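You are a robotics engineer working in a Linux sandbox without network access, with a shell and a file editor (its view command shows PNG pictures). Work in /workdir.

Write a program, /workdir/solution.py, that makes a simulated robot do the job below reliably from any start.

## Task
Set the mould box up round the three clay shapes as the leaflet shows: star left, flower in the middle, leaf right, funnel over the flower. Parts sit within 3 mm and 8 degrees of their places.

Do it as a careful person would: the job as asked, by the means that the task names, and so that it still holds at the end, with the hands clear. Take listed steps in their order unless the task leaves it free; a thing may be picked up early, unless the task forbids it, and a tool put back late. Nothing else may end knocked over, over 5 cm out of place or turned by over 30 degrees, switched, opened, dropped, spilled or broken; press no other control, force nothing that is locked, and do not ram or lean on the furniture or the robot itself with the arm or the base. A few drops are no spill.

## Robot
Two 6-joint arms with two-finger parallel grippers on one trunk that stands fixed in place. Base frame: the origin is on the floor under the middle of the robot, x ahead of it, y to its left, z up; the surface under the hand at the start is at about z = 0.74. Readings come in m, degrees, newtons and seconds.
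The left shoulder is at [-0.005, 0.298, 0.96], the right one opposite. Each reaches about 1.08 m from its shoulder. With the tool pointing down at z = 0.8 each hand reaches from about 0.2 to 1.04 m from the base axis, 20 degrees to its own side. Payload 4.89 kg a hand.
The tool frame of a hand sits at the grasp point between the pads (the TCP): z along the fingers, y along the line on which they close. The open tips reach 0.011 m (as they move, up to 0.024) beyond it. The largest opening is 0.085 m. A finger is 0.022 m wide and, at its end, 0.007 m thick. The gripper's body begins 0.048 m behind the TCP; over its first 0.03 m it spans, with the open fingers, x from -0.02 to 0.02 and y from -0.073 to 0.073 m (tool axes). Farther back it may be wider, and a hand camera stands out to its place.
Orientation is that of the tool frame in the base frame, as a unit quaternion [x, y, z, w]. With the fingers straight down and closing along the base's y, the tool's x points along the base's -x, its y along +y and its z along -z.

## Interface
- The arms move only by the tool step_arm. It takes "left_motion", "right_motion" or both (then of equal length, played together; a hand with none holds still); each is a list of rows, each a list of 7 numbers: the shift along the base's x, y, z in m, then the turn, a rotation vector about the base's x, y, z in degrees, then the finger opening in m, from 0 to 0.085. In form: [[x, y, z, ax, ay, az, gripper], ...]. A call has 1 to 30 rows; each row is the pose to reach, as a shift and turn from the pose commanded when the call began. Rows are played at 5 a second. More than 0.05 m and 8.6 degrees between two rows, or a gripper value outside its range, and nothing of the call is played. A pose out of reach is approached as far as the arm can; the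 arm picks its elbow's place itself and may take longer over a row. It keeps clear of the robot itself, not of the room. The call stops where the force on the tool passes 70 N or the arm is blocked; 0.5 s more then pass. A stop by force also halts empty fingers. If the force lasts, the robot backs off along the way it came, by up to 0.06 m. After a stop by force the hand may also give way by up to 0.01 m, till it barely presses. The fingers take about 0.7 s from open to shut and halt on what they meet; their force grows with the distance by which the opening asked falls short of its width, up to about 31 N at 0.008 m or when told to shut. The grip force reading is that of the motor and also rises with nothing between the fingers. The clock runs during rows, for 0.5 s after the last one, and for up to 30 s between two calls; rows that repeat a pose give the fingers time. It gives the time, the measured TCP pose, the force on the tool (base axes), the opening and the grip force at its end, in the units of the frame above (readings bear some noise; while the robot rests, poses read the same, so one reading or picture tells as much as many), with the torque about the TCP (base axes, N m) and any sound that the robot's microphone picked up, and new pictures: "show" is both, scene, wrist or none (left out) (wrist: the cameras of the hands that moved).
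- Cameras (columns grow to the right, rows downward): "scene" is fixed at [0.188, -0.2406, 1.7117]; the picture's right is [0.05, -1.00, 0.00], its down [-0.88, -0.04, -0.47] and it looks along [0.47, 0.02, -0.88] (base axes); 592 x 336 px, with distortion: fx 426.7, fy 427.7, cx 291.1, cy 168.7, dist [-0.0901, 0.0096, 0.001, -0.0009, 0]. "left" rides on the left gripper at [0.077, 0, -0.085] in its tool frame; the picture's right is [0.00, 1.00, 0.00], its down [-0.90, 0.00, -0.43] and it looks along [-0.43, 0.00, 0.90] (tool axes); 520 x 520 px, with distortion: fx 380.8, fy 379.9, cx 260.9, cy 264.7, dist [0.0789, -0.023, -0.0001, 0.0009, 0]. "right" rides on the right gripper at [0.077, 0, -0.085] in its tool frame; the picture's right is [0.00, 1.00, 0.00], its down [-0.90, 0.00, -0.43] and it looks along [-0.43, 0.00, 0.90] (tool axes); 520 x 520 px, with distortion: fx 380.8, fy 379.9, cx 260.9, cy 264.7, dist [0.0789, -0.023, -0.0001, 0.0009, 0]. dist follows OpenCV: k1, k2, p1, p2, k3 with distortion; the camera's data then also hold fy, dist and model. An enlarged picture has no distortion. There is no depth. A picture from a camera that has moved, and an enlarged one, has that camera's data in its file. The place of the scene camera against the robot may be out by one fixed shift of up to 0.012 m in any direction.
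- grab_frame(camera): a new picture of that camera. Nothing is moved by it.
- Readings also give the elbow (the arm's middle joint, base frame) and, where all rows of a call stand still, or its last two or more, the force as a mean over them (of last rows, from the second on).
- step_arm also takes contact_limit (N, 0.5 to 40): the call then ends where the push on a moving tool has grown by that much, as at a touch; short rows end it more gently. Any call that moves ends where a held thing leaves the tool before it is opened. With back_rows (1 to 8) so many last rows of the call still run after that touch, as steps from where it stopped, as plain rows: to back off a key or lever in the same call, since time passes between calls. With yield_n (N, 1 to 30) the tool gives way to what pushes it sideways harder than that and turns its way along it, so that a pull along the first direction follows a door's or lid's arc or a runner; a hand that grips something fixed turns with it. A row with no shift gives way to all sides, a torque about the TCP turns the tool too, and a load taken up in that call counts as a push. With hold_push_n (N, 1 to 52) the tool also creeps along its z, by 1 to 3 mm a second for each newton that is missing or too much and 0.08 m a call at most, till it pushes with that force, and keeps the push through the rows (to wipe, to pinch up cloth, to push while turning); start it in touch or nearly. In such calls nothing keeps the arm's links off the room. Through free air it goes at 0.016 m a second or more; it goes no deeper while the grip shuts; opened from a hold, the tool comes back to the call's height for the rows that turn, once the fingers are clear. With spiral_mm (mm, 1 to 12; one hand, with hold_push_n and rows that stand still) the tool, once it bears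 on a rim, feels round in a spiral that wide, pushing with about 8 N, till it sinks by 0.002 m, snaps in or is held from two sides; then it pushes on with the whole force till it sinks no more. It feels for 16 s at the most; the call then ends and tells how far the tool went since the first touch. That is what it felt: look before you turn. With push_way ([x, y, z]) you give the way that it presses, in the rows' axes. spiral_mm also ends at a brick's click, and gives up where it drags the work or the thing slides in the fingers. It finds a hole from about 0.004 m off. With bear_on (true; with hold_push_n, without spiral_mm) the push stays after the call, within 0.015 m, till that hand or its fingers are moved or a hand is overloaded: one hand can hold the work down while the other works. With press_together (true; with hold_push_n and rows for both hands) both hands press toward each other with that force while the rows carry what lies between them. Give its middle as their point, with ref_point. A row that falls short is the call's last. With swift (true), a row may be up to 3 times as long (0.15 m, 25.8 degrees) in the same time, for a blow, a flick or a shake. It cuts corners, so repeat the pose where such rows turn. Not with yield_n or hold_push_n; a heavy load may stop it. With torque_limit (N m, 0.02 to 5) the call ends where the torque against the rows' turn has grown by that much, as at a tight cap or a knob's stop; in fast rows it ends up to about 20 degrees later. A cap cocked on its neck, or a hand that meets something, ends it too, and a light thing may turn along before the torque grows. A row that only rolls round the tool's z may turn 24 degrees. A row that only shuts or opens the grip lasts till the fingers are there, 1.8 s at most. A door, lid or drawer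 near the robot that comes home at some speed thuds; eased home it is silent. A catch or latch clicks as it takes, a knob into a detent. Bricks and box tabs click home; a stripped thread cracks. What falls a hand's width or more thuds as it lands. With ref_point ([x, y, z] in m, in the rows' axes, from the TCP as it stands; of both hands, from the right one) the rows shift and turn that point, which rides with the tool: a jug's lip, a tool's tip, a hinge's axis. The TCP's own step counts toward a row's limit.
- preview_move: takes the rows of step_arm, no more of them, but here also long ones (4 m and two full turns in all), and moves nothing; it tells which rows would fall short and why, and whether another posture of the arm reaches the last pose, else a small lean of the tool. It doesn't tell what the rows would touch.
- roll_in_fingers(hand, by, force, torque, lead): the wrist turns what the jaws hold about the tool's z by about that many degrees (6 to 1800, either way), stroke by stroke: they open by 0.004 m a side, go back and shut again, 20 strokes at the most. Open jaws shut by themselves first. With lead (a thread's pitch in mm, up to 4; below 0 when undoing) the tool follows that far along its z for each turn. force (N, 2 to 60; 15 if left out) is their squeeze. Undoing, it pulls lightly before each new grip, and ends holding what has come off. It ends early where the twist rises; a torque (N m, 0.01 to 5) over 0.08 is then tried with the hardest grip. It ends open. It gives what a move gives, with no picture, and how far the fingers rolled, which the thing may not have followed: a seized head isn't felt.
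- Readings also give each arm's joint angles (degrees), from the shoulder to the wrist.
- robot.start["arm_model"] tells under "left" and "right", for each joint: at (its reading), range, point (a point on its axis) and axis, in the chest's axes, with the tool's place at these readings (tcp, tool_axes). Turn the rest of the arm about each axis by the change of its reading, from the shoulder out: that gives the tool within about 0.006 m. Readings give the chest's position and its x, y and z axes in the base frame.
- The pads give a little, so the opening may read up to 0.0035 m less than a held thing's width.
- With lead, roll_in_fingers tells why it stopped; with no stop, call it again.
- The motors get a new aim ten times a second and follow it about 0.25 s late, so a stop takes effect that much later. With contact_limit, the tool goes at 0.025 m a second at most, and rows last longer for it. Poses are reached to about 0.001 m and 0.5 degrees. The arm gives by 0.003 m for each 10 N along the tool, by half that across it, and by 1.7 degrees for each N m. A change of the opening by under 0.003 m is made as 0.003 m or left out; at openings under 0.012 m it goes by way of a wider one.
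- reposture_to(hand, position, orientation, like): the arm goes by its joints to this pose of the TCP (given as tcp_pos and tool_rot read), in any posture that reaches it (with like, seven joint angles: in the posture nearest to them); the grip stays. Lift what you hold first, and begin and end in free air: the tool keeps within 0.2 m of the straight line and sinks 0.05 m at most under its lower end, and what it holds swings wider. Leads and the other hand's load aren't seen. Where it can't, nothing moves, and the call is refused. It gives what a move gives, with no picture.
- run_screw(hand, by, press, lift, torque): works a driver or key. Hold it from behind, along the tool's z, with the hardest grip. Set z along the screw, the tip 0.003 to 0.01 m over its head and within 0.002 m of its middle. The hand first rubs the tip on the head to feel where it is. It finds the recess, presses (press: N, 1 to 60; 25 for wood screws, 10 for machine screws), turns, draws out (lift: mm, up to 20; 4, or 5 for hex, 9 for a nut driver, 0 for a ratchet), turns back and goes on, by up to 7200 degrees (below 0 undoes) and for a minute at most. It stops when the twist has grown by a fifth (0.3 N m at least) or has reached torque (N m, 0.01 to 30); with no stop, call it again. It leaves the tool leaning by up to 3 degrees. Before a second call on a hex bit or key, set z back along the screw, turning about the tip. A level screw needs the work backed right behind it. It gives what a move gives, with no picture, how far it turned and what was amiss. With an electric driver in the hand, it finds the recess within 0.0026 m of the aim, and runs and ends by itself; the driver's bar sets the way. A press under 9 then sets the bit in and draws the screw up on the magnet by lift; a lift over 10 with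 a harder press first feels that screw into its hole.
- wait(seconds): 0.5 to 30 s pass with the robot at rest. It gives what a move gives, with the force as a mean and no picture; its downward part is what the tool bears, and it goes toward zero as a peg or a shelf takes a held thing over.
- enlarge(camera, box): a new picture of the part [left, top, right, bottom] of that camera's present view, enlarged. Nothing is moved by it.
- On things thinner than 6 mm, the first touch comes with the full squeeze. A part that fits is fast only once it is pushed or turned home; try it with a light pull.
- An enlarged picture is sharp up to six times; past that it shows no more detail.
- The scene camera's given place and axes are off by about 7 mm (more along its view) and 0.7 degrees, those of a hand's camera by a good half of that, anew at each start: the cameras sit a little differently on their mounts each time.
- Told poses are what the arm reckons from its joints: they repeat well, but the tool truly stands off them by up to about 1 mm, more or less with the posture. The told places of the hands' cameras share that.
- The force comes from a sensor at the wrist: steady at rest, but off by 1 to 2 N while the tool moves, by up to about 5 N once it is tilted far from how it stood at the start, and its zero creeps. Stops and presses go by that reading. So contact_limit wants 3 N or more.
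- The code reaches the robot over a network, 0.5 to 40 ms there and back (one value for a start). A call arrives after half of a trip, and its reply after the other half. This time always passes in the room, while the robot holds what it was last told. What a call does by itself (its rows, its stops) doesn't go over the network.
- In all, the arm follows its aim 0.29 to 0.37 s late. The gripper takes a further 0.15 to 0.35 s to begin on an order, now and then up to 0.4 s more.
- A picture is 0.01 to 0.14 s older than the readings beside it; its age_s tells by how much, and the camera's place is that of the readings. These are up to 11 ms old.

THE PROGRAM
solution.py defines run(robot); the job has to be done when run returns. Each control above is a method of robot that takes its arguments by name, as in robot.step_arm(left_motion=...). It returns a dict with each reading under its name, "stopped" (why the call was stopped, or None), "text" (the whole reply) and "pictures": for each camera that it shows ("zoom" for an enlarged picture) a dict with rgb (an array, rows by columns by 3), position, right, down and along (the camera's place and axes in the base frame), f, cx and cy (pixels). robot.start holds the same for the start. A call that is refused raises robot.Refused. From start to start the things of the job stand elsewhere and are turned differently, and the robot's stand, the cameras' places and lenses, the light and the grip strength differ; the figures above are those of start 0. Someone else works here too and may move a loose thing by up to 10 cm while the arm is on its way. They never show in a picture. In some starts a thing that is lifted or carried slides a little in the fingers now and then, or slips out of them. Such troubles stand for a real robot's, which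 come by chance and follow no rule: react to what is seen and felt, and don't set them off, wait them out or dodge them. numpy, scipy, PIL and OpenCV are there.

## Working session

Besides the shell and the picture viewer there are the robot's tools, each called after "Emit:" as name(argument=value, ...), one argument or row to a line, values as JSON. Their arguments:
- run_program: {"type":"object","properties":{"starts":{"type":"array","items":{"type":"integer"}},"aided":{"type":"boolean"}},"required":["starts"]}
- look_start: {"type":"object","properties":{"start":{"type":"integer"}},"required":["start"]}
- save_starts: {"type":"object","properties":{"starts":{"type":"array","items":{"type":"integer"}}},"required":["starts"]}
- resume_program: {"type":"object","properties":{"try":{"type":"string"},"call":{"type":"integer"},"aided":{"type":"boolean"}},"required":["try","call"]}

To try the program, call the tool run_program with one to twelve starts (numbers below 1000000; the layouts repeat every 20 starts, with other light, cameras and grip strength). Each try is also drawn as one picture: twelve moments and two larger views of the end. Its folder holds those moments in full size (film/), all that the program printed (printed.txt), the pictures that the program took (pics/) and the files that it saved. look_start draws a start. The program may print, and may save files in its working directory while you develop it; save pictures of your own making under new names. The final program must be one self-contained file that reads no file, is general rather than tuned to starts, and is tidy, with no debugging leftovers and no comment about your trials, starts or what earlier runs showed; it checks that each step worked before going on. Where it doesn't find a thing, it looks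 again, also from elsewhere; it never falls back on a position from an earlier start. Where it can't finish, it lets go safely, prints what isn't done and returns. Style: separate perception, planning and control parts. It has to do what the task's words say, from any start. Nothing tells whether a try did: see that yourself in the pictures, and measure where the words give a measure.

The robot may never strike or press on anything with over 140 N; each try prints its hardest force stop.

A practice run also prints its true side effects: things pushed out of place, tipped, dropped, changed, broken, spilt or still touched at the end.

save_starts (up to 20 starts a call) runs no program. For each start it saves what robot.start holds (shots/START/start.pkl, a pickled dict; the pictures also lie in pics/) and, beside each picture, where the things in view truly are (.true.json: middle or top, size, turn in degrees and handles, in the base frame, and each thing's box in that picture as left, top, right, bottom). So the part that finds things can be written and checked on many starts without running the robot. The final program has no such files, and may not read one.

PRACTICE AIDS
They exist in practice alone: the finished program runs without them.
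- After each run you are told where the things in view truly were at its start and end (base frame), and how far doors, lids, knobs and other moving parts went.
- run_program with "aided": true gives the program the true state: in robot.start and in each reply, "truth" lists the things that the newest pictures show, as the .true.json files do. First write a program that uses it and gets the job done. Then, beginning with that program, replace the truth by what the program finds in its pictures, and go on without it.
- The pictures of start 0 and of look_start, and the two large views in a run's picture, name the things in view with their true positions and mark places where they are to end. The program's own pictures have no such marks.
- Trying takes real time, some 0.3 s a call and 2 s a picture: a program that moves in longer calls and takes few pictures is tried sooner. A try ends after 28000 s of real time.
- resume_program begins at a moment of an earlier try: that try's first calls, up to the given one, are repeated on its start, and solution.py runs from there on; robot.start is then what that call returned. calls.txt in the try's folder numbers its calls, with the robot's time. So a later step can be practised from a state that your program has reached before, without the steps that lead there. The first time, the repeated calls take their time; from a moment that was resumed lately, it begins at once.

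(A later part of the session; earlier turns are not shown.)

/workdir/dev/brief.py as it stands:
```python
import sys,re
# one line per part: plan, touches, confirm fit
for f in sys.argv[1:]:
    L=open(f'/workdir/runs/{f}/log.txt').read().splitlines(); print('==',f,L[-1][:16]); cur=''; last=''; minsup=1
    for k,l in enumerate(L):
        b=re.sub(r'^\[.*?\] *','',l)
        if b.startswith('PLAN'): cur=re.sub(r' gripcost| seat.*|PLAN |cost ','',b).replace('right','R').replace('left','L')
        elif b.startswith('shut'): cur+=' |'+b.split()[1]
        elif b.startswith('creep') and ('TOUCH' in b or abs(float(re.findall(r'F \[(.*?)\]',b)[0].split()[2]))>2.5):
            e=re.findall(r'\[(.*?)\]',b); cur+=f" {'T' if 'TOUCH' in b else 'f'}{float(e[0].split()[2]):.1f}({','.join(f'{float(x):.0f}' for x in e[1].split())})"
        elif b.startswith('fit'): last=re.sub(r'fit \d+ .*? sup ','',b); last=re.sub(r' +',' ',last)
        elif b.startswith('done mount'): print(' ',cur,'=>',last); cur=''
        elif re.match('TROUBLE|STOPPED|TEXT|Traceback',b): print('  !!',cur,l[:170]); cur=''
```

Emit:
run_program(
  starts=[0,1,2,3,4,6,9,11,12,13,15,16],
  aided=true,
)

```text
start 0: the program ran to its end; ended at 1286 s after 616 calls; force stops 0; side effects: none; picture: runs/012_start0/film.png
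truly, at the start (base frame, m): cream clay star middle [0.461, -0.365, 0.751], turned 156.0 degrees; brown clay flower middle [0.603, -0.4, 0.763], turned 55.0 degrees; grey clay leaf middle [0.563, -0.27, 0.765], turned -90.0 degrees; pink key stud middle [0.484, -0.271, 0.752], turned -31.0 degrees; pink key stud middle [0.554, -0.222, 0.764], turned -168.0 degrees; long blue wall middle [0.583, 0.09, 0.781], turned -90.0 degrees; long blue wall middle [0.693, 0.09, 0.781], turned -90.0 degrees; short blue wall middle [0.748, 0.09, 0.781], turned -90.0 degrees; short blue wall middle [0.638, 0.09, 0.781], turned -90.0 degrees; orange corner clip middle [0.788, -0.293, 0.761], turned 80.0 degrees; orange corner clip middle [0.636, -0.342, 0.761], turned -90.0 degrees; orange corner clip middle [0.635, -0.269, 0.761], turned 131.0 degrees; orange corner clip middle [0.802, -0.228, 0.761], turned 14.0 degrees; white funnel bridge middle [0.744, -0.44, 0.773], turned 17.0 degrees; yellow t-shirt middle [0.667, -0.625, 0.775], its own corners (two of the hem, then the upper outer ends) [[0.587, -0.62, 0.742], [0.662, -0.602, 0.741], [0.684, -0.723, 0.741], [0.607, -0.552, 0.743]], the middle of its top edge [0.759, -0.677, 0.742], 17% lying open; black mould base middle [0.678, -0.13, 0.763], turned -90.0 degrees
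truly, at the end (base frame, m): cream clay star middle [0.677, -0.089, 0.775], turned 89.0 degrees; brown clay flower middle [0.677, -0.131, 0.775], turned 89.0 degrees; grey clay leaf middle [0.676, -0.173, 0.775], turned -91.0 degrees; pink key stud middle [0.65, -0.152, 0.776], turned 66.0 degrees; pink key stud middle [0.703, -0.11, 0.776], turned -117.0 degrees; long blue wall middle [0.717, -0.131, 0.788], turned -91.0 degrees; long blue wall middle [0.636, -0.131, 0.788], turned -91.0 degrees; short blue wall middle [0.676, -0.199, 0.788], turned 179.0 degrees; short blue wall middle [0.678, -0.063, 0.788], turned 179.0 degrees; orange corner clip middle [0.711, -0.07, 0.811], turned 179.0 degrees; orange corner clip middle [0.643, -0.191, 0.811], turned -1.0 degrees; orange corner clip middle [0.645, -0.07, 0.811], turned -90.0 degrees; orange corner clip middle [0.709, -0.191, 0.811], turned 90.0 degrees; white funnel bridge middle [0.677, -0.131, 0.827], turned -91.0 degrees; black mould base middle [0.677, -0.131, 0.763], turned -91.0 degrees; mould parts board middle [0.668, -0.13, 0.753], turned -90.0 degrees
The stud is in place.
The stud is in place.
The flower is in place.
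The leaf is in place.
The star is in place.
The long wall is in place.
The long wall is in place.
The short wall is in place.
The short wall is in place.
Trouble: the clip does not go into its place
The clip is in place.
The clip is in place.
Trouble: the clip does not lie in the fingers as it was taken
The clip is in place.
The clip is in place.
Trouble: the bridge is no longer where it was
The bridge is in place.
The mould box is set up.

start 1: the simulator could not run this start; take another

start 2: the program ran to its end; ended at 1168 s after 536 calls; force stops 0; side effects: none; picture: runs/012_start2/film.png
truly, at the start (base frame, m): cream clay star middle [0.606, -0.206, 0.762], turned 31.0 degrees; brown clay flower middle [0.482, -0.36, 0.751], turned 178.0 degrees; grey clay leaf middle [0.465, -0.13, 0.751], turned -2.0 degrees; pink key stud middle [0.503, -0.257, 0.752], turned 54.0 degrees; pink key stud middle [0.551, 0.001, 0.764], turned -38.0 degrees; long blue wall middle [0.583, 0.14, 0.781], turned -90.0 degrees; long blue wall middle [0.693, 0.14, 0.781], turned -90.0 degrees; short blue wall middle [0.748, 0.14, 0.781], turned -90.0 degrees; short blue wall middle [0.638, 0.14, 0.781], turned -90.0 degrees; orange corner clip middle [0.801, -0.079, 0.761], turned -18.0 degrees; orange corner clip middle [0.718, -0.21, 0.761], turned -80.0 degrees; orange corner clip middle [0.792, -0.22, 0.761], turned -101.0 degrees; orange corner clip middle [0.706, -0.292, 0.761], turned -90.0 degrees; white funnel bridge middle [0.782, -0.351, 0.773], turned -171.0 degrees; yellow t-shirt middle [0.667, -0.575, 0.775], its own corners (two of the hem, then the upper outer ends) [[0.587, -0.57, 0.742], [0.662, -0.552, 0.741],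 [0.684, -0.673, 0.741], [0.607, -0.502, 0.743]], the middle of its top edge [0.759, -0.627, 0.742], 17% lying open; black mould base middle [0.678, -0.08, 0.763], turned -90.0 degrees
truly, at the end (base frame, m): cream clay star middle [0.679, -0.035, 0.775], turned 90.0 degrees; brown clay flower middle [0.678, -0.076, 0.775], turned 89.0 degrees; grey clay leaf middle [0.678, -0.118, 0.775], turned -91.0 degrees; pink key stud middle [0.652, -0.097, 0.776], turned 60.0 degrees; pink key stud middle [0.705, -0.055, 0.776], turned -16.0 degrees; long blue wall middle [0.719, -0.077, 0.788], turned -91.0 degrees; long blue wall middle [0.638, -0.076, 0.788], turned -91.0 degrees; short blue wall middle [0.677, -0.144, 0.788], turned 179.0 degrees; short blue wall middle [0.68, -0.008, 0.788], turned 179.0 degrees; orange corner clip middle [0.646, -0.016, 0.811], turned -91.0 degrees; orange corner clip middle [0.712, -0.017, 0.811], turned 179.0 degrees; orange corner clip middle [0.711, -0.137, 0.811], turned 89.0 degrees; orange corner clip middle [0.645, -0.137, 0.811], turned -1.0 degrees; white funnel bridge middle [0.678, -0.075, 0.827], turned 89.0 degrees; black mould base middle [0.678, -0.076, 0.763], turned -91.0 degrees; mould parts board middle [0.668, -0.08, 0.753], turned -90.0 degrees
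The stud is in place.
The stud is in place.
The leaf is in place.
The flower is in place.
The star is in place.
The long wall is in place.
The long wall is in place.
The short wall is in place.
The short wall is in place.
The clip is in place.
The clip is in place.
The clip is in place.
Trouble: the clip does not go into its place
The clip is in place.
The bridge is in place.
The mould box is set up.

start 3: the simulator could not run this start; take another

start 4: the program ran to its end; ended at 1028 s after 470 calls; force stops 0; side effects: none; picture: runs/012_start4/film.png
truly, at the start (base frame, m): cream clay star middle [0.492, -0.285, 0.751], turned -52.0 degrees; brown clay flower middle [0.584, -0.431, 0.763], turned -60.0 degrees; grey clay leaf middle [0.492, -0.223, 0.752], turned -44.0 degrees; pink key stud middle [0.501, 0.016, 0.752], turned 59.0 degrees; pink key stud middle [0.549, -0.021, 0.764], turned 146.0 degrees; long blue wall middle [0.583, 0.14, 0.781], turned -90.0 degrees; long blue wall middle [0.693, 0.14, 0.781], turned -90.0 degrees; short blue wall middle [0.748, 0.14, 0.781], turned -90.0 degrees; short blue wall middle [0.638, 0.14, 0.781], turned -90.0 degrees; orange corner clip middle [0.642, -0.211, 0.761], turned -164.0 degrees; orange corner clip middle [0.789, -0.27, 0.761], turned -66.0 degrees; orange corner clip middle [0.779, -0.166, 0.761], turned -8.0 degrees; orange corner clip middle [0.71, -0.284, 0.761], turned -155.0 degrees; white funnel bridge middle [0.767, -0.356, 0.773], turned 81.0 degrees; yellow t-shirt middle [0.667, -0.575, 0.775], its own corners (two of the hem, then the upper outer ends) [[0.587, -0.57, 0.742], [0.662, -0.552, 0.741], [0.684, -0.673, 0.741], [0.607, -0.502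, 0.743]], the middle of its top edge [0.759, -0.627, 0.742], 17% lying open; black mould base middle [0.678, -0.08, 0.763], turned -90.0 degrees
truly, at the end (base frame, m): cream clay star middle [0.679, -0.038, 0.775], turned 90.0 degrees; brown clay flower middle [0.679, -0.08, 0.775], turned -90.0 degrees; grey clay leaf middle [0.679, -0.122, 0.775], turned -90.0 degrees; pink key stud middle [0.653, -0.102, 0.776], turned 6.0 degrees; pink key stud middle [0.705, -0.059, 0.776], turned 90.0 degrees; long blue wall middle [0.719, -0.08, 0.788], turned -90.0 degrees; long blue wall middle [0.638, -0.081, 0.788], turned -90.0 degrees; short blue wall middle [0.679, -0.148, 0.788], turned 180.0 degrees; short blue wall middle [0.679, -0.012, 0.788], turned -180.0 degrees; orange corner clip middle [0.646, -0.141, 0.811], turned 1.0 degrees; orange corner clip middle [0.645, -0.02, 0.811], turned -89.0 degrees; orange corner clip middle [0.712, -0.141, 0.811], turned 90.0 degrees; orange corner clip middle [0.712, -0.02, 0.811], turned -179.0 degrees; white funnel bridge middle [0.679, -0.08, 0.827], turned -90.0 degrees; black mould base middle [0.679, -0.08, 0.763], turned -90.0 degrees; mould parts board middle [0.668, -0.08, 0.753], turned -90.0 degrees
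The stud is in place.
The stud is in place.
The leaf is in place.
The star is in place.
The flower is in place.
The long wall is in place.
The long wall is in place.
The short wall is in place.
The short wall is in place.
The clip is in place.
The clip is in place.
The clip is in place.
The clip is in place.
The bridge is in place.
The mould box is set up.

start 6: the program ran to its end; ended at 993 s after 451 calls; force stops 0; side effects: none; picture: runs/012_start6/film.png
truly, at the start (base frame, m): cream clay star middle [0.551, -0.22, 0.75], turned -133.0 degrees; brown clay flower middle [0.51, -0.282, 0.751], turned 66.0 degrees; grey clay leaf middle [0.514, -0.1, 0.752], turned -163.0 degrees; pink key stud middle [0.561, -0.169, 0.752], turned 90.0 degrees; pink key stud middle [0.557, 0.064, 0.752], turned 45.0 degrees; long blue wall middle [0.633, 0.19, 0.781], turned -90.0 degrees; long blue wall middle [0.743, 0.19, 0.781], turned -90.0 degrees; short blue wall middle [0.798, 0.19, 0.781], turned -90.0 degrees; short blue wall middle [0.688, 0.19, 0.781], turned -90.0 degrees; orange corner clip middle [0.846, -0.246, 0.761], turned -135.0 degrees; orange corner clip middle [0.686, -0.242, 0.761], turned -90.0 degrees; orange corner clip middle [0.763, -0.223, 0.761], turned 66.0 degrees; orange corner clip middle [0.85, 0.053, 0.761], turned 88.0 degrees; white funnel bridge middle [0.7, -0.385, 0.773], turned 103.0 degrees; yellow t-shirt middle [0.717, -0.525, 0.775], its own corners (two of the hem, then the upper outer ends) [[0.637, -0.52, 0.742], [0.712, -0.502, 0.741], [0.734, -0.623, 0.741], [0.656, -0.452, 0.743]], the middle of its top edge [0.809, -0.577, 0.742], 17% lying open; black mould base middle [0.728, -0.03,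 0.763], turned -90.0 degrees
truly, at the end (base frame, m): cream clay star middle [0.728, 0.013, 0.775], turned -90.0 degrees; brown clay flower middle [0.728, -0.03, 0.775], turned 91.0 degrees; grey clay leaf middle [0.729, -0.072, 0.775], turned 90.0 degrees; pink key stud middle [0.754, -0.009, 0.776], turned 44.0 degrees; pink key stud middle [0.702, -0.051, 0.776], turned -119.0 degrees; long blue wall middle [0.769, -0.029, 0.788], turned -90.0 degrees; long blue wall middle [0.688, -0.03, 0.788], turned -90.0 degrees; short blue wall middle [0.728, -0.098, 0.788], turned -180.0 degrees; short blue wall middle [0.728, 0.038, 0.788], turned -180.0 degrees; orange corner clip middle [0.761, -0.09, 0.811], turned 90.0 degrees; orange corner clip middle [0.696, -0.09, 0.811], turned 0.0 degrees; orange corner clip middle [0.761, 0.031, 0.811], turned 180.0 degrees; orange corner clip middle [0.695, 0.031, 0.811], turned -90.0 degrees; white funnel bridge middle [0.728, -0.029, 0.827], turned 90.0 degrees; black mould base middle [0.728, -0.03, 0.763], turned -90.0 degrees; mould parts board middle [0.718, -0.03, 0.753], turned -90.0 degrees
The stud is in place.
The stud is in place.
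The leaf is in place.
The star is in place.
The flower is in place.
The long wall is in place.
The long wall is in place.
The short wall is in place.
The short wall is in place.
The clip is in place.
The clip is in place.
The clip is in place.
The clip is in place.
The bridge is in place.
The mould box is set up.

start 9: the simulator could not run this start; take another

start 11: the program ran to its end; ended at 1444 s after 652 calls; force stops 0; side effects: none; picture: runs/012_start11/film.png
truly, at the start (base frame, m): cream clay star middle [0.428, -0.143, 0.751], turned -60.0 degrees; brown clay flower middle [0.446, -0.248, 0.751], turned -95.0 degrees; grey clay leaf middle [0.45, -0.005, 0.752], turned 58.0 degrees; pink key stud middle [0.479, 0.019, 0.764], turned -4.0 degrees; pink key stud middle [0.496, 0.077, 0.764], turned -25.0 degrees; long blue wall middle [0.533, 0.24, 0.781], turned -90.0 degrees; long blue wall middle [0.643, 0.24, 0.781], turned -90.0 degrees; short blue wall middle [0.698, 0.24, 0.781], turned -90.0 degrees; short blue wall middle [0.588, 0.24, 0.781], turned -90.0 degrees; orange corner clip middle [0.585, -0.122, 0.761], turned -90.0 degrees; orange corner clip middle [0.738, -0.155, 0.761], turned -110.0 degrees; orange corner clip middle [0.574, -0.182, 0.761], turned -121.0 degrees; orange corner clip middle [0.678, -0.116, 0.761], turned -127.0 degrees; white funnel bridge middle [0.689, -0.314, 0.773], turned -172.0 degrees; black mould base middle [0.628, 0.02, 0.763], turned -90.0 degrees; mould parts board middle [0.618, 0.02, 0.753], turned -90.0 degrees
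truly, at the end (base frame, m): cream clay star middle [0.629, 0.062, 0.775], turned 90.0 degrees; brown clay flower middle [0.628, 0.02, 0.775], turned 90.0 degrees; grey clay leaf middle [0.628, -0.022, 0.775], turned 90.0 degrees; pink key stud middle [0.603, -0.001, 0.776], turned 50.0 degrees; pink key stud middle [0.655, 0.041, 0.776], turned 41.0 degrees; long blue wall middle [0.669, 0.02, 0.788], turned -90.0 degrees; long blue wall middle [0.588, 0.02, 0.788], turned -90.0 degrees; short blue wall middle [0.629, -0.048, 0.788], turned 180.0 degrees; short blue wall middle [0.628, 0.088, 0.788], turned -180.0 degrees; orange corner clip middle [0.596, -0.041, 0.811], turned 0.0 degrees; orange corner clip middle [0.662, -0.04, 0.811], turned 90.0 degrees; orange corner clip middle [0.596, 0.08, 0.811], turned -90.0 degrees; orange corner clip middle [0.661, 0.08, 0.811], turned 180.0 degrees; white funnel bridge middle [0.628, 0.02, 0.827], turned 90.0 degrees; black mould base middle [0.628, 0.02, 0.763], turned -90.0 degrees; mould parts board middle [0.618, 0.02, 0.753], turned -90.0 degrees
The stud is in place.
The stud is in place.
Trouble: the star sits 2.5 mm and 1 degrees off its place
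The leaf is in place.
The flower is in place.
The star is in place.
The long wall is in place.
The long wall is in place.
The short wall is in place.
The short wall is in place.
Trouble: the clip does not go into its place
The clip is in place.
The clip is in place.
The clip is in place.
The clip is in place.
The bridge is in place.
The mould box is set up.

start 12: the program ran to its end; ended at 999 s after 447 calls; force stops 0; side effects: none; picture: runs/012_start12/film.png
truly, at the start (base frame, m): cream clay star middle [0.476, -0.246, 0.751], turned 139.0 degrees; brown clay flower middle [0.633, -0.32, 0.763], turned 105.0 degrees; grey clay leaf middle [0.603, -0.181, 0.765], turned -69.0 degrees; pink key stud middle [0.578, 0.073, 0.764], turned -112.0 degrees; pink key stud middle [0.555, 0.04, 0.764], turned -173.0 degrees; long blue wall middle [0.583, 0.19, 0.781], turned -90.0 degrees; long blue wall middle [0.693, 0.19, 0.781], turned -90.0 degrees; short blue wall middle [0.748, 0.19, 0.781], turned -90.0 degrees; short blue wall middle [0.638, 0.19, 0.781], turned -90.0 degrees; orange corner clip middle [0.795, 0.05, 0.761], turned 173.0 degrees; orange corner clip middle [0.665, -0.163, 0.761], turned -85.0 degrees; orange corner clip middle [0.795, -0.17, 0.761], turned -14.0 degrees; orange corner clip middle [0.807, -0.08, 0.761], turned 84.0 degrees; white funnel bridge middle [0.776, -0.332, 0.773], turned 28.0 degrees; yellow t-shirt middle [0.667, -0.525, 0.775], its own corners (two of the hem, then the upper outer ends) [[0.587, -0.52, 0.742], [0.662, -0.502, 0.741], [0.684, -0.623, 0.741], [0.606, -0.452, 0.743]], the middle of its top edge [0.759, -0.577, 0.742], 17% lying open; black mould base middle [0.678,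 -0.03, 0.763], turned -90.0 degrees
truly, at the end (base frame, m): cream clay star middle [0.678, 0.011, 0.775], turned 90.0 degrees; brown clay flower middle [0.678, -0.031, 0.775], turned 90.0 degrees; grey clay leaf middle [0.678, -0.073, 0.775], turned 90.0 degrees; pink key stud middle [0.705, -0.01, 0.776], turned 132.0 degrees; pink key stud middle [0.653, -0.051, 0.776], turned 119.0 degrees; long blue wall middle [0.719, -0.03, 0.788], turned -90.0 degrees; long blue wall middle [0.638, -0.031, 0.788], turned -90.0 degrees; short blue wall middle [0.679, -0.099, 0.788], turned -180.0 degrees; short blue wall middle [0.678, 0.037, 0.788], turned -180.0 degrees; orange corner clip middle [0.711, 0.03, 0.811], turned -180.0 degrees; orange corner clip middle [0.645, -0.092, 0.811], turned 0.0 degrees; orange corner clip middle [0.711, -0.091, 0.811], turned 90.0 degrees; orange corner clip middle [0.645, 0.03, 0.811], turned -90.0 degrees; white funnel bridge middle [0.679, -0.031, 0.827], turned -90.0 degrees; black mould base middle [0.678, -0.031, 0.763], turned -90.0 degrees; mould parts board middle [0.668, -0.03, 0.753], turned -90.0 degrees
The stud is in place.
The stud is in place.
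The leaf is in place.
The star is in place.
The flower is in place.
The long wall is in place.
The long wall is in place.
The short wall is in place.
The short wall is in place.
The clip is in place.
The clip is in place.
The clip is in place.
The clip is in place.
The bridge is in place.
The mould box is set up.

start 13: the program ran to its end; ended at 1450 s after 601 calls; force stops 0; side effects: none; picture: runs/012_start13/film.png
truly, at the start (base frame, m): cream clay star middle [0.47, -0.211, 0.751], turned 154.0 degrees; brown clay flower middle [0.491, -0.276, 0.755], turned 84.0 degrees; grey clay leaf middle [0.474, -0.058, 0.752], turned 1.0 degrees; pink key stud middle [0.492, -0.137, 0.752], turned -146.0 degrees; pink key stud middle [0.613, -0.161, 0.764], turned 151.0 degrees; long blue wall middle [0.583, 0.24, 0.781], turned -90.0 degrees; long blue wall middle [0.693, 0.24, 0.781], turned -90.0 degrees; short blue wall middle [0.748, 0.24, 0.781], turned -90.0 degrees; short blue wall middle [0.638, 0.24, 0.781], turned -90.0 degrees; orange corner clip middle [0.799, -0.185, 0.761], turned -51.0 degrees; orange corner clip middle [0.643, -0.113, 0.761], turned -177.0 degrees; orange corner clip middle [0.699, -0.154, 0.761], turned 101.0 degrees; orange corner clip middle [0.804, -0.072, 0.761], turned -170.0 degrees; white funnel bridge middle [0.735, -0.282, 0.773], turned 150.0 degrees; black mould base middle [0.678, 0.02, 0.763], turned -90.0 degrees; yellow t-shirt middle [0.667, -0.475, 0.775], its own corners (two of the hem, then the upper outer ends) [[0.587, -0.47, 0.742], [0.662, -0.452, 0.741], [0.684, -0.573, 0.741], [0.606, -0.402, 0.743]], the middle of its top edge [0.759, -0.527, 0.742], 17% lying open
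truly, at the end (base frame, m): cream clay star middle [0.678, 0.062, 0.775], turned -90.0 degrees; brown clay flower middle [0.678, 0.02, 0.775], turned 89.0 degrees; grey clay leaf middle [0.678, -0.023, 0.775], turned 90.0 degrees; pink key stud middle [0.652, -0.002, 0.776], turned -61.0 degrees; pink key stud middle [0.705, 0.041, 0.776], turned -163.0 degrees; long blue wall middle [0.719, 0.019, 0.788], turned -90.0 degrees; long blue wall middle [0.637, 0.02, 0.788], turned -90.0 degrees; short blue wall middle [0.679, -0.049, 0.788], turned -180.0 degrees; short blue wall middle [0.678, 0.088, 0.788], turned -180.0 degrees; orange corner clip middle [0.645, 0.08, 0.811], turned -90.0 degrees; orange corner clip middle [0.645, -0.041, 0.811], turned 0.0 degrees; orange corner clip middle [0.711, 0.08, 0.811], turned -180.0 degrees; orange corner clip middle [0.712, -0.042, 0.811], turned 90.0 degrees; white funnel bridge middle [0.678, 0.02, 0.827], turned 90.0 degrees; black mould base middle [0.678, 0.02, 0.763], turned -90.0 degrees; mould parts board middle [0.668, 0.02, 0.753], turned -90.0 degrees
The stud is in place.
The stud is in place.
The leaf is in place.
Trouble: the flower has left the left hand
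The flower is in place.
Trouble: the star is no longer where it was
The star is in place.
The long wall is in place.
The long wall is in place.
The short wall is in place.
The short wall is in place.
The clip is in place.
The clip is in place.
Trouble: the base is no longer where it was
The clip is in place.
The clip is in place.
The bridge is in place.
The mould box is set up.

start 15: the program ran to its end; ended at 1367 s after 628 calls; force stops 0; side effects: none; picture: runs/012_start15/film.png
truly, at the start (base frame, m): cream clay star middle [0.663, -0.18, 0.765], turned -90.0 degrees; brown clay flower middle [0.686, -0.293, 0.763], turned 141.0 degrees; grey clay leaf middle [0.595, -0.141, 0.752], turned 83.0 degrees; pink key stud middle [0.686, 0.053, 0.764], turned -176.0 degrees; pink key stud middle [0.589, -0.095, 0.752], turned -71.0 degrees; long blue wall middle [0.683, 0.24, 0.781], turned -90.0 degrees; long blue wall middle [0.793, 0.24, 0.781], turned -90.0 degrees; short blue wall middle [0.848, 0.24, 0.781], turned -90.0 degrees; short blue wall middle [0.738, 0.24, 0.781], turned -90.0 degrees; orange corner clip middle [0.757, -0.123, 0.761], turned -94.0 degrees; orange corner clip middle [0.735, -0.192, 0.761], turned -90.0 degrees; orange corner clip middle [0.889, 0.135, 0.761], turned -142.0 degrees; orange corner clip middle [0.885, -0.164, 0.761], turned -10.0 degrees; white funnel bridge middle [0.856, -0.248, 0.773], turned 93.0 degrees; yellow t-shirt middle [0.767, -0.475, 0.775], its own corners (two of the hem, then the upper outer ends) [[0.686, -0.47, 0.742], [0.762, -0.452, 0.741], [0.783, -0.573, 0.741], [0.706, -0.402, 0.743]], the middle of its top edge [0.859, -0.528, 0.742], 17% lying open; mould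 parts board middle [0.768, 0.02, 0.753], turned -90.0 degrees
truly, at the end (base frame, m): cream clay star middle [0.778, 0.062, 0.775], turned -90.0 degrees; brown clay flower middle [0.778, 0.019, 0.775], turned -90.0 degrees; grey clay leaf middle [0.778, -0.022, 0.775], turned 90.0 degrees; pink key stud middle [0.804, 0.041, 0.776], turned 138.0 degrees; pink key stud middle [0.752, -0.001, 0.776], turned -45.0 degrees; long blue wall middle [0.818, 0.02, 0.788], turned -90.0 degrees; long blue wall middle [0.737, 0.02, 0.788], turned -90.0 degrees; short blue wall middle [0.779, -0.048, 0.788], turned -180.0 degrees; short blue wall middle [0.778, 0.088, 0.788], turned -180.0 degrees; orange corner clip middle [0.745, -0.04, 0.811], turned 0.0 degrees; orange corner clip middle [0.745, 0.08, 0.811], turned -91.0 degrees; orange corner clip middle [0.81, 0.081, 0.811], turned 180.0 degrees; orange corner clip middle [0.811, -0.041, 0.811], turned 91.0 degrees; white funnel bridge middle [0.778, 0.019, 0.827], turned -90.0 degrees; black mould base middle [0.778, 0.02, 0.763], turned -90.0 degrees; mould parts board middle [0.768, 0.02, 0.753], turned -90.0 degrees
The stud is in place.
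The stud is in place.
Trouble: the fingers shut to 36.1 mm on a leaf of 42.0 mm
Trouble: the fingers shut to 32.0 mm on a leaf of 42.0 mm
The star is in place.
The flower is in place.
The leaf is in place.
The long wall is in place.
The long wall is in place.
The short wall is in place.
The short wall is in place.
Trouble: the clip does not go into its place
The clip is in place.
The clip is in place.
The clip is in place.
The clip is in place.
The bridge is in place.
The mould box is set up.

start 16: the program ran to its end; ended at 1737 s after 622 calls; force stops 2, the hardest at 70 N; side effects: none; picture: runs/012_start16/film.png
truly, at the start (base frame, m): cream clay star middle [0.563, -0.23, 0.765], turned -90.0 degrees; brown clay flower middle [0.573, -0.382, 0.763], turned -5.0 degrees; grey clay leaf middle [0.492, -0.212, 0.752], turned 104.0 degrees; pink key stud middle [0.483, 0.063, 0.746], turned -80.0 degrees; long blue wall middle [0.583, 0.19, 0.781], turned -90.0 degrees; long blue wall middle [0.693, 0.19, 0.781], turned -90.0 degrees; short blue wall middle [0.748, 0.19, 0.781], turned -90.0 degrees; short blue wall middle [0.638, 0.19, 0.781], turned -90.0 degrees; orange corner clip middle [0.635, -0.182, 0.761], turned 78.0 degrees; orange corner clip middle [0.674, -0.245, 0.761], turned -109.0 degrees; orange corner clip middle [0.635, 0.101, 0.761], turned 11.0 degrees; orange corner clip middle [0.798, -0.213, 0.761], turned -25.0 degrees; white funnel bridge middle [0.755, -0.319, 0.773], turned 177.0 degrees; yellow t-shirt middle [0.667, -0.525, 0.775], its own corners (two of the hem, then the upper outer ends) [[0.587, -0.52, 0.742], [0.662, -0.502, 0.741], [0.684, -0.623, 0.741], [0.606, -0.452, 0.743]], the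 middle of its top edge [0.759, -0.577, 0.742], 17% lying open; black mould base middle [0.678, -0.03, 0.763], turned -90.0 degrees; mould parts board middle [0.668, -0.03, 0.753], turned -90.0 degrees
truly, at the end (base frame, m): cream clay star middle [0.563, -0.23, 0.765], turned -90.0 degrees; brown clay flower middle [0.573, -0.382, 0.763], turned -5.0 degrees; pink key stud middle [0.451, 0.068, 0.746], turned 83.0 degrees; pink key stud middle [0.653, -0.051, 0.776], turned -45.0 degrees; long blue wall middle [0.583, 0.19, 0.781], turned -90.0 degrees; long blue wall middle [0.693, 0.19, 0.781], turned -90.0 degrees; short blue wall middle [0.748, 0.19, 0.781], turned -90.0 degrees; short blue wall middle [0.638, 0.19, 0.781], turned -90.0 degrees; orange corner clip middle [0.635, -0.182, 0.761], turned 78.0 degrees; orange corner clip middle [0.674, -0.245, 0.761], turned -109.0 degrees; orange corner clip middle [0.635, 0.101, 0.761], turned 11.0 degrees; orange corner clip middle [0.798, -0.213, 0.761], turned -25.0 degrees; white funnel bridge middle [0.755, -0.319, 0.773], turned 177.0 degrees; yellow t-shirt middle [0.667, -0.525, 0.775], its own corners (two of the hem, then the upper outer ends) [[0.587, -0.52, 0.742], [0.662, -0.502, 0.741], [0.684, -0.623, 0.741], [0.606, -0.452, 0.743]], the middle of its top edge [0.759, -0.577, 0.742], 17% lying open
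Trouble: the fingers shut to 0.0 mm on a stud of 12.8 mm
The stud is in place.
Trouble: the fingers shut to 0.0 mm on a stud of 12.8 mm
Trouble: the fingers shut to 0.0 mm on a stud of 12.8 mm
Trouble: the fingers shut to 0.0 mm on a stud of 12.8 mm
Trouble: no grip brings the stud from there into its place
Trouble: the fingers shut to 0.0 mm on a stud of 12.8 mm
The stud is in place.
Trouble: no grip brings the stud from there into its place
Trouble: the fingers shut to 0.0 mm on a stud of 12.8 mm
Trouble: no grip brings the stud from there into its place
Trouble: no grip brings the stud from there into its place
Trouble: no grip brings the stud from there into its place
Trouble: no grip brings the stud from there into its place
Trouble: no grip brings the stud from there into its place
Trouble: the fingers shut to 0.0 mm on a stud of 12.8 mm
Trouble: the fingers shut to 0.0 mm on a stud of 12.8 mm
Giving up: the fingers shut to 0.0 mm on a stud of 12.8 mm
Not in place: 1 x stud, 1 x star, 1 x flower, 1 x leaf, 2 x long wall, 2 x short wall, 4 x clip, 1 x bridge
```

```bash
cd /workdir; ls runs | grep 012; ls runs/012_start1 2>/dev/null; du -sh runs/012_start0; df -h . | tail -1; cat /sys/fs/cgroup/memory.peak /sys/fs/cgroup/memory.max /sys/fs/cgroup/memory.events 2>/dev/null; python3 dev/brief.py 012_start0 012_start2 012_start11 012_start13 012_start15 | grep -E "==|!!| T[0-9]" | cut -c1-330
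```

```text
012_start0
012_start1
012_start11
012_start12
012_start13
012_start15
012_start16
012_start2
012_start3
012_start4
012_start6
012_start9
pics
printed.txt
solution.py
169M	runs/012_start0
/dev/vda        252G  4.2G   77G   6% /
== 012_start0 [1286s cpu128] d
  stud 0.8 L->L w 13/13 0.4 tilt 1/0 |12.3 T10.5(1,0,0) T1.7(0,0,1) => 0.94/1.00 n72 d [ 0.5 -0.7 -0.5] [0.5 0.1 1.7]
  !! clip 0.4 R->R w 18/18 0.2 tilt 1/0 |17.8 T12.2(-1,0,-1) T12.2(-1,1,0) T12.2(-1,1,0) T12.1(-0,-1,0) T12.7(-2,1,0) T12.2(-1,0,0) T12.3(-1,1,0) T12.4(-1,1,1) [727s cpu106] TROUBLE in advance/mount/insert the clip does not go into its place
  !! clip 0.3 R->R w 18/18 0.2 tilt 0/0 |17.8 T2.8(-2,1,1) T17.3(-2,1,0) T8.8(-1,1,-1) T5.0(0,1,-0) T15.9(-1,0,-0) T5.2(-2,1,1) T6.4(-1,0,1) T18.1(0,1,2) T6.7(-1,1,1) [975s cpu113] TROUBLE in advance/mount/insert/measure_load the clip does not lie in the fingers as it was taken
  !! bridge 0.2 R->R w 46/46 0.0 tilt 0/0 [1159s cpu120] TROUBLE in advance/mount/take the bridge is no longer where it was
== 012_start2 [1168s cpu125] d
  long wall 0.1 R->R w 6/6 0.0 tilt 0/0 |5.9 T2.8(0,1,1) => 1.00/1.00 n151 d [-0.1 -0.4 -0.5] [ 0.6 -0.2 -0. ]
  !! clip 0.3 R->R w 18/18 0.2 tilt 1/0 |18.2 f0.4(-2,-0,6) T13.5(1,-0,1) T2.7(1,0,2) T17.1(1,1,2) T3.2(1,1,2) T17.6(1,0,2) T3.6(1,1,1) T18.0(1,1,2) T3.3(0,1,1) T17.7(1,1,2) T3.5(1,1,1) T17.9(1,0,2) T3.0(0,0,1) T17.4(1,-0,1) T4.8(2,1,1) T19.2(1,1,1) [967s cpu114] TROUBLE in advance/mount/insert the clip does not go into its plac
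== 012_start11 [1444s cpu126] d
  stud 0.9 R->R w 13/13 0.4 tilt 1/0 |12.4 T9.6(0,-1,1) f1.1(0,-1,3) => 0.97/1.00 n100 d [0.2 0. 0.5] [-0.9 -0.1 2.4]
  stud 1.3 L->L w 13/13 0.7 tilt 1/0 |12.4 T9.0(0,-1,0) => 0.96/1.00 n98 d [-0. 0.3 1. ] [0.3 0.6 1.1]
  !! star 5.7 R->L w 6/30 0.1 tilt 0/0 |6.0 |30.4 [382s cpu95] TROUBLE in advance/mount/confirm the star sits 2.5 mm and 1 degrees off its place
  short wall 0.1 R->R w 6/6 0.0 tilt 0/0 |6.0 T13.0(0,-0,1) T13.0(-0,0,1) T1.0(-0,-0,1) => 0.95/1.00 n168 d [ 0.1 0.3 -0.5] [-0.1 0.8 -0. ]
  !! clip 0.3 R->R w 18/18 0.2 tilt 1/0 |18.0 T11.9(-0,-0,1) T12.0(0,-0,1) T12.3(-0,-1,1) T12.1(0,-1,1) T12.2(0,-1,1) T11.8(0,-0,0) T12.1(0,-0,1) T12.2(0,0,1) [1034s cpu113] TROUBLE in advance/mount/insert the clip does not go into its place
  clip 0.4 R->R w 18/18 0.2 tilt 1/0 |18.0 T11.5(-1,0,1) T11.7(-1,1,2) => 0.97/1.00 n613 d [1. 0. 0.1] [-1.2 0.1 -0. ]
== 012_start13 [1449s cpu143] d
  stud 0.7 L->L w 13/13 0.4 tilt 0/0 |12.2 T9.2(-1,0,-0) => 0.95/1.00 n98 d [0.2 0. 0.6] [0.6 0.3 0. ]
  leaf 5.6 L->R w 6/25 0.1 tilt 1/0 |6.1 |24.8 T1.1(0,0,1) => 0.77/1.00 n180 d [-0. -0.4 1.2] [-0. -0.3 0.1]
  !! flower 7.8 L->R w 33/30 1.5 tilt 0/0 |33.1 [383s cpu107] STOPPED stopped in row 9 (left hand): the held thing left the tool; the commanded pose is now the measured one call 162
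  !!  [383s cpu107] TROUBLE in advance/mount/hand_over the flower has left the left hand
  !! star 0.7 L->L w 30/30 0.4 tilt 0/0 [583s cpu118] TROUBLE in advance/mount/take the star is no longer where it was
  long wall 0.3 L->L w 6/6 0.0 tilt 1/0 |6.1 T1.4(-1,-0,0) => 1.00/1.00 n151 d [-0.1 -0.2 -0.7] [ 0.1 -0.2 -0. ]
  short wall 0.2 L->L w 6/6 0.0 tilt 0/0 |6.1 T3.9(-1,-0,1) => 1.00/1.00 n80 d [-0.5 -0. 1.2] [ 0. -0.7 0.2]
  !! clip 0.4 R->R w 18/18 0.2 tilt 1/0 |18.0 [1148s cpu133] TROUBLE in advance/mount/insert/measure_seat the base is no longer where it was
== 012_start15 [1367s cpu146] d
  !! leaf 7.5 L->R w 42/25 2.0 tilt 3/0 [288s cpu52] TROUBLE in advance/mount/take/shut_on the fingers shut to 36.1 mm on a leaf of 42.0 mm
  !! leaf 7.6 L->R w 42/25 2.0 tilt 7/0 [395s cpu117] TROUBLE in advance/mount/take/shut_on the fingers shut to 32.0 mm on a leaf of 42.0 mm
  !! clip 0.2 R->R w 18/18 0.2 tilt 0/0 |17.9 T12.2(-0,-0,2) T12.4(-0,-0,2) T12.6(0,0,1) T12.3(0,0,2) T12.4(-0,0,2) T12.6(-0,0,2) T12.6(0,-0,2) T12.3(-0,0,2) [981s cpu135] TROUBLE in advance/mount/insert the clip does not go into its place
  clip 0.4 R->R w 18/18 0.2 tilt 0/0 |17.9 T1.1(-0,0,2) => 0.95/1.00 n236 d [0.7 0.4 0.8] [-0.3 -0. -0.1]
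```

```bash
cd /workdir; for i in 1 3 9; do echo == $i; cat runs/012_start$i/printed.txt | tail -5; ls runs/012_start$i/pics | wc -l; done; free -m; dmesg 2>/dev/null | tail -5; f=runs/012_start0/log.txt; n=$(grep -n "TROUBLE" $f | sed -n 1p | cut -d: -f1); sed -n "$((n-85)),$((n-52))p" $f | cut -c1-140
```

```text
== 1
The stud is in place.
The stud is in place.
114
== 3
The stud is in place.
The stud is in place.
The star is in place.
The leaf is in place.
126
== 9
The stud is in place.
The stud is in place.
The leaf is in place.
126
               total        used        free      shared  buff/cache   available
Mem:            3984         354        3330          13         530        3630
Swap:              0           0           0
[623s cpu104] done mount call 293
[631s cpu104]    fit 142 clip pics [105, 106] sup 0.95/1.00 n693 d [-0.1  0.1  0.9] [ 1.   0.4 -0.5]
[631s cpu104] measured right clip [ 634.6 -269.   761.1] [ 645.5 -269.9  752.3] t0.7 y130.5
[631s cpu104] PLAN clip cost 0.4 right->right w 18/18 gripcost 0.2 tilt 1/0 seat 0 tcp [ 0.  21.5 29.4]
[642s cpu104]    fit 143 clip pics [107] sup 0.95/1.00 n274 d [ 0.  -0.3  0.1] [0.5 0.5 0.4]
[644s cpu104]   creep  err [-0.33  0.45  0.48] 0.40 F [-0.4  0.9  0.4] call 303
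[647s cpu104]   creep  err [-0.21 -0.32 -0.82] 0.12 F [-0.6  1.   0.1] call 304
[649s cpu104]  shut 17.8 vs 17.6
[666s cpu104]    fit 144 clip pics [108] sup 0.96/1.00 n231 d [-0.2 -0.2  0.2] [-1.  -0.   0.4]
[666s cpu104]    fit 145 clip pics [108] sup 0.96/1.00 n231 d [-0.3 -0.3  0.2] [-1.  -0.   0.4]
[666s cpu104]    fit 146 base pics [109] sup 0.74/1.00 n393 d [-0.1  3.   0.5] [-0.  -0.  -0.7]
[666s cpu104]    fit 147 long wall pics [109] sup 0.93/1.00 n105 d [-0.3 -0.1  0. ] [ 0.   0.2 -0.1]
[666s cpu104]    fit 148 short wall pics [109] sup 0.36/1.00 n149 d [ 0.1 -0.2  0. ] [0.4 0.  0.1]
[670s cpu104]   creep  err [-0.06  0.26  0.26] 0.24 F [-0.3  0.5 -0.6] call 313
[670s cpu104]    fit 149 clip pics [110] sup 0.99/1.00 n232 d [-0.1 -0.1  0.2] [ 1.3 -0.2  0.2]
[670s cpu104]    fit 150 clip pics [110] sup 1.00/1.00 n232 d [-0.  -0.1  0.2] [ 1.5 -0.2  0.1]
[670s cpu104]    fit 151 base pics [111] sup 0.67/1.00 n378 d [ 0.1  0.5 -0.2] [ 0.  0. -0.]
[670s cpu104]    fit 152 long wall pics [111] sup 0.88/1.00 n126 d [-0.2 -0.   0. ] [ 0.  -0.1 -0.1]
[670s cpu104]    fit 153 short wall pics [111] sup 0.27/1.00 n109 d [ 0.3  0.  -0. ] [-0.2  0.   0.2]
[672s cpu104]   creep  err [-0.44  0.15 -0.54] 0.27 F [-1.3  0.6 -0.2] call 316
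[674s cpu104]   stop: stopped in row 5 (right hand): the force on the tool changed by as muc
[674s cpu104]   creep TOUCH err [ 0.16  0.05 12.16] 0.19 F [-1.4  0.3 -0.7] call 317
[677s cpu104]   creep  err [-0.24  0.05  0.36] 0.35 F [-1.7  0.7  0.1] call 319
[677s cpu104]    fit 154 clip pics [112] sup 0.99/1.00 n232 d [-0. -0.  0.] [ 0.2 -0.  -0.3]
[677s cpu104]    fit 155 clip pics [112] sup 0.99/1.00 n232 d [-0. -0.  0.] [ 0.2 -0.  -0.3]
[677s cpu105]    fit 156 base pics [113] sup 0.69/1.00 n377 d [-0.  -0.4 -0. ] [-0. -0. -0.]
[677s cpu105]    fit 157 long wall pics [113] sup 0.89/1.00 n181 d [-0.3 -0.  -0. ] [ 0.  -0.1 -0.1]
[677s cpu105]    fit 158 short wall pics [113] sup 0.32/1.00 n109 d [ 0.4 -0.   0. ] [-0.3  0.   0. ]
[680s cpu105]   creep  err [ 0.11 -0.51  0.05] 0.45 F [-1.1  0.8  0.2] call 322
[681s cpu105]   stop: stopped in row 5 (right hand): the force on the tool changed by as muc
[681s cpu105]   creep TOUCH err [ 0.71 -0.61 12.25] 0.28 F [-1.   1.3  0.4] call 323
[685s cpu105]   creep  err [0.21 0.19 0.15] 0.23 F [-0.9  1.1 -0.6] call 325
[685s cpu105]    fit 159 clip pics [114] sup 0.99/1.00 n232 d [ 0.  0. -0.] [-0.2 -0.1  0.2]
[685s cpu105]    fit 160 clip pics [114] sup 0.99/1.00 n232 d [ 0.  0. -0.] [-0.2 -0.1  0.2]
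```

```bash
cd /workdir; for s in 11 15 13; do f=runs/012_start$s/log.txt; n=$(grep -n "TROUBLE.*\(clip does\|base is\)" $f | sed -n 1p | cut -d: -f1); echo == $s; head -$n $f | tac | sed '/PLAN/q' | tac | grep -E "fit .* (base|long|short)" | head -9 | cut -c16-140; done;  f=runs/012_start2/log.txt; n=$(grep -n "TROUBLE" $f | sed -n 1p | cut -d: -f1); echo == 2; head -$n $f | tac | sed '/PLAN/q' | tac | sed -n '6,42p' | cut -c1-120
```

```text
== 11
  fit 219 base pics [148] sup 0.71/1.00 n402 d [-0.2  2.2  0.2] [-0.  -0.   0.1]
  fit 220 long wall pics [148] sup 0.92/1.00 n109 d [-0.  0.  0.] [ 0.   0.2 -0.1]
  fit 221 short wall pics [148] sup 0.26/1.00 n149 d [-0.2 -0.3 -0. ] [ 0.4 -0.  -0.1]
  fit 224 base pics [150] sup 0.70/1.00 n340 d [-0.1  0.8 -0.1] [-0.  -0.   0.1]
  fit 225 long wall pics [150] sup 0.90/1.00 n126 d [0.2 0.  0. ] [-0.   0.  -0.2]
  fit 226 short wall pics [150] sup 0.13/1.00 n106 d [-0.1 -0.  -0. ] [ 0.1 -0.  -0. ]
  fit 229 base pics [152] sup 0.64/1.00 n385 d [ 0.1 -0.7  0. ] [-0. -0. -0.]
  fit 230 long wall pics [152] sup 0.88/1.00 n122 d [-0.  0.  0.] [ 0.   0.1 -0.1]
  fit 231 short wall pics [152] sup 0.14/1.00 n110 d [0.3 0.3 0. ] [-0.4  0.  -0.1]
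== 15
  fit 218 base pics [149] sup 0.69/1.00 n354 d [ 1.1  2.7 -0.5] [ 0.  0. -0.]
  fit 219 long wall pics [149] sup 0.98/1.00 n105 d [ 0.2 -0.1  0. ] [ 0.   0.2 -0.2]
  fit 220 short wall pics [149] sup 0.45/1.00 n151 d [-0.2  0.5  0. ] [-0.7 -0.  -0.2]
  fit 223 base pics [151] sup 0.66/1.00 n397 d [-0.1  0.1 -0.2] [ 0.   0.  -0.1]
  fit 224 long wall pics [151] sup 0.90/1.00 n135 d [ 0.  -0.1  0. ] [ 0.   0.3 -0.1]
  fit 225 short wall pics [151] sup 0.35/1.00 n109 d [-0.4 -0.1 -0. ] [ 0.2 -0.   0.1]
  fit 228 base pics [153] sup 0.59/1.00 n398 d [ 0.2  0.2 -0.1] [-0. -0.  0.]
  fit 229 long wall pics [153] sup 0.89/1.00 n133 d [ 0.  -0.1  0. ] [ 0.   0.4 -0.1]
  fit 230 short wall pics [153] sup 0.35/1.00 n108 d [-0.3  0.  -0. ] [ 0. -0. -0.]
== 13
   fit 247 base pics [162] sup 0.91/1.00 n312 d [0.8 0.4 0.4] [ 0.  -0.   0.1]
   fit 248 long wall pics [162] sup 0.99/1.00 n118 d [ 0.  -0.2 -0. ] [ 0.1 -0.   0. ]
   fit 249 short wall pics [162] sup 0.40/0.42 n29 d [ 0.1 -0.6 -0. ] [-1.   0.  -0.3]
   fit 252 base pics [164] sup 0.37/1.00 n279 d [0.6 1.8 0. ] [-0.  -0.  -1.8]
== 2
[893s cpu112]    fit 186 clip pics [136] sup 0.47/1.00 n240 d [ 0.6  2.8 -0.4] [ 0.6  0.6 -0.4]
[893s cpu112]    fit 187 clip pics [136] sup 0.50/1.00 n236 d [-0.1  2.7 -1.3] [10.5  1.6 -2.5]
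[893s cpu112]    fit 188 base pics [137] sup 0.88/1.00 n419 d [ 0.   0.1 -0.1] [ 0.   0.  -0.1]
[893s cpu112]    fit 189 short wall pics [137] sup 0.80/1.00 n110 d [-0.2  0.2 -0. ] [-0.   0.  -0.3]
[893s cpu112]    fit 190 long wall pics [137] sup 0.97/1.00 n97 d [ 0. -0. -0.] [-0.  -0.1  0.1]
[898s cpu112]   creep  err [ 0.43 -0.67  0.39] 0.04 F [-1.7 -0.1  6.2] call 403
[898s cpu112]    fit 191 clip pics [138] sup 0.46/1.00 n252 d [0.  0.5 0.1] [-0.3  0.   2.6]
[898s cpu112]    fit 192 clip pics [138] sup 0.72/1.00 n198 d [-0.3 -1.5 -0.6] [-23.3  -0.8   2.3]
[898s cpu113]    fit 193 base pics [139] sup 0.89/1.00 n347 d [ 0.1  0.  -0.1] [-0.   0.   0.1]
[898s cpu113]    fit 194 short wall pics [139] sup 0.23/0.83 n92 d [ 0.  -0.4  0. ] [0.8 0.  0. ]
[898s cpu113]    fit 195 long wall pics [139] sup 0.79/1.00 n113 d [-0.1 -0.1  0. ] [ 0. -0. -0.]
[902s cpu113]   creep  err [-0.77 -0.25 -1.01] 0.26 F [ 1.3 -1.2  2. ] call 406
[904s cpu113]   stop: stopped in row 4 (right hand): the force on the tool changed by as muc
[904s cpu113]   creep TOUCH err [-0.67 -0.45 13.49] 0.22 F [ 0.9 -0.2  1.1] call 407
[908s cpu113]   creep  err [0.33 0.05 0.29] 0.22 F [0.6 1.3 0.2] call 409
[908s cpu113]    fit 196 clip pics [140] sup 0.68/1.00 n197 d [-0.  -0.1 -0.1] [-0.   0.1 -0.3]
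[908s cpu113]    fit 197 clip pics [140] sup 0.66/1.00 n191 d [-0.6 -0.5 -3.8] [-0.3  0.2 -2.1]
[908s cpu113]    fit 198 base pics [141] sup 0.90/1.00 n172 d [-0.2  3.1  0.1] [-0.  -0.  -0.7]
[908s cpu113]    fit 199 short wall pics [141] sup 0.58/0.67 n49 d [-0.  -0.1  0. ] [-0.1 -0.  -0. ]
[908s cpu113]    fit 200 long wall pics [141] sup 0.99/1.00 n52 d [-0. -0.  0.] [ 0.  -0.   0.1]
[911s cpu113]   stop: stopped in row 5 (right hand): the force on the tool changed by as muc
[911s cpu113]   creep TOUCH err [ 0.07 -0.66  2.68] 0.19 F [0.8 0.4 1.6] call 412
[913s cpu113]   stop: stopped in row 4 (right hand): the force on the tool changed by as muc
[913s cpu113]   creep TOUCH err [ 0.07 -0.76 17.08] 0.09 F [1.  0.6 1.6] call 413
[917s cpu113]   creep  err [ 0.17 -0.26 -0.52] 0.09 F [ 1.1  0.8 -0.1] call 415
[917s cpu113]    fit 201 clip pics [142] sup 0.66/1.00 n198 d [0.  0.  0.2] [-0.2 -0.1  0.2]
[917s cpu113]    fit 202 clip pics [142] sup 0.61/1.00 n200 d [-0.1 -0.3  2.3] [-0.3  0.6 -1.7]
[917s cpu113]    fit 203 base pics [143] sup 0.86/0.97 n150 d [ 0.1  0.3 -0.1] [-0.  -0.   0.1]
[917s cpu113]    fit 204 short wall pics [143] sup 0.07/0.34 n28 d [ 0.   0.6 -0. ] [ 1.  -0.   0.2]
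[917s cpu113]    fit 205 long wall pics [143] sup 1.00/1.00 n50 d [-0.1 -0.   0. ] [ 0.  -0.1  0.1]
[920s cpu113]   stop: stopped in row 4 (right hand): the force on the tool changed by as muc
[920s cpu113]   creep TOUCH err [0.38 0.25 3.25] 0.22 F [1.  0.8 1.7] call 418
[922s cpu113]   stop: stopped in row 4 (right hand): the force on the tool changed by as muc
[922s cpu113]   creep TOUCH err [ 0.28  0.25 17.55] 0.22 F [0.7 0.5 2.1] call 419
[926s cpu113]   creep  err [-0.38  0.16  0.15] 0.26 F [0.7 1.5 0. ] call 421
[926s cpu113]    fit 206 clip pics [144] sup 0.65/1.00 n198 d [-0.  -0.1  0.1] [ 0.  -0.1  0.1]
[926s cpu113]    fit 207 clip pics [144] sup 0.61/1.00 n204 d [-0.1 -0.4  3.7] [-0.2  0.8 -1.8]
```

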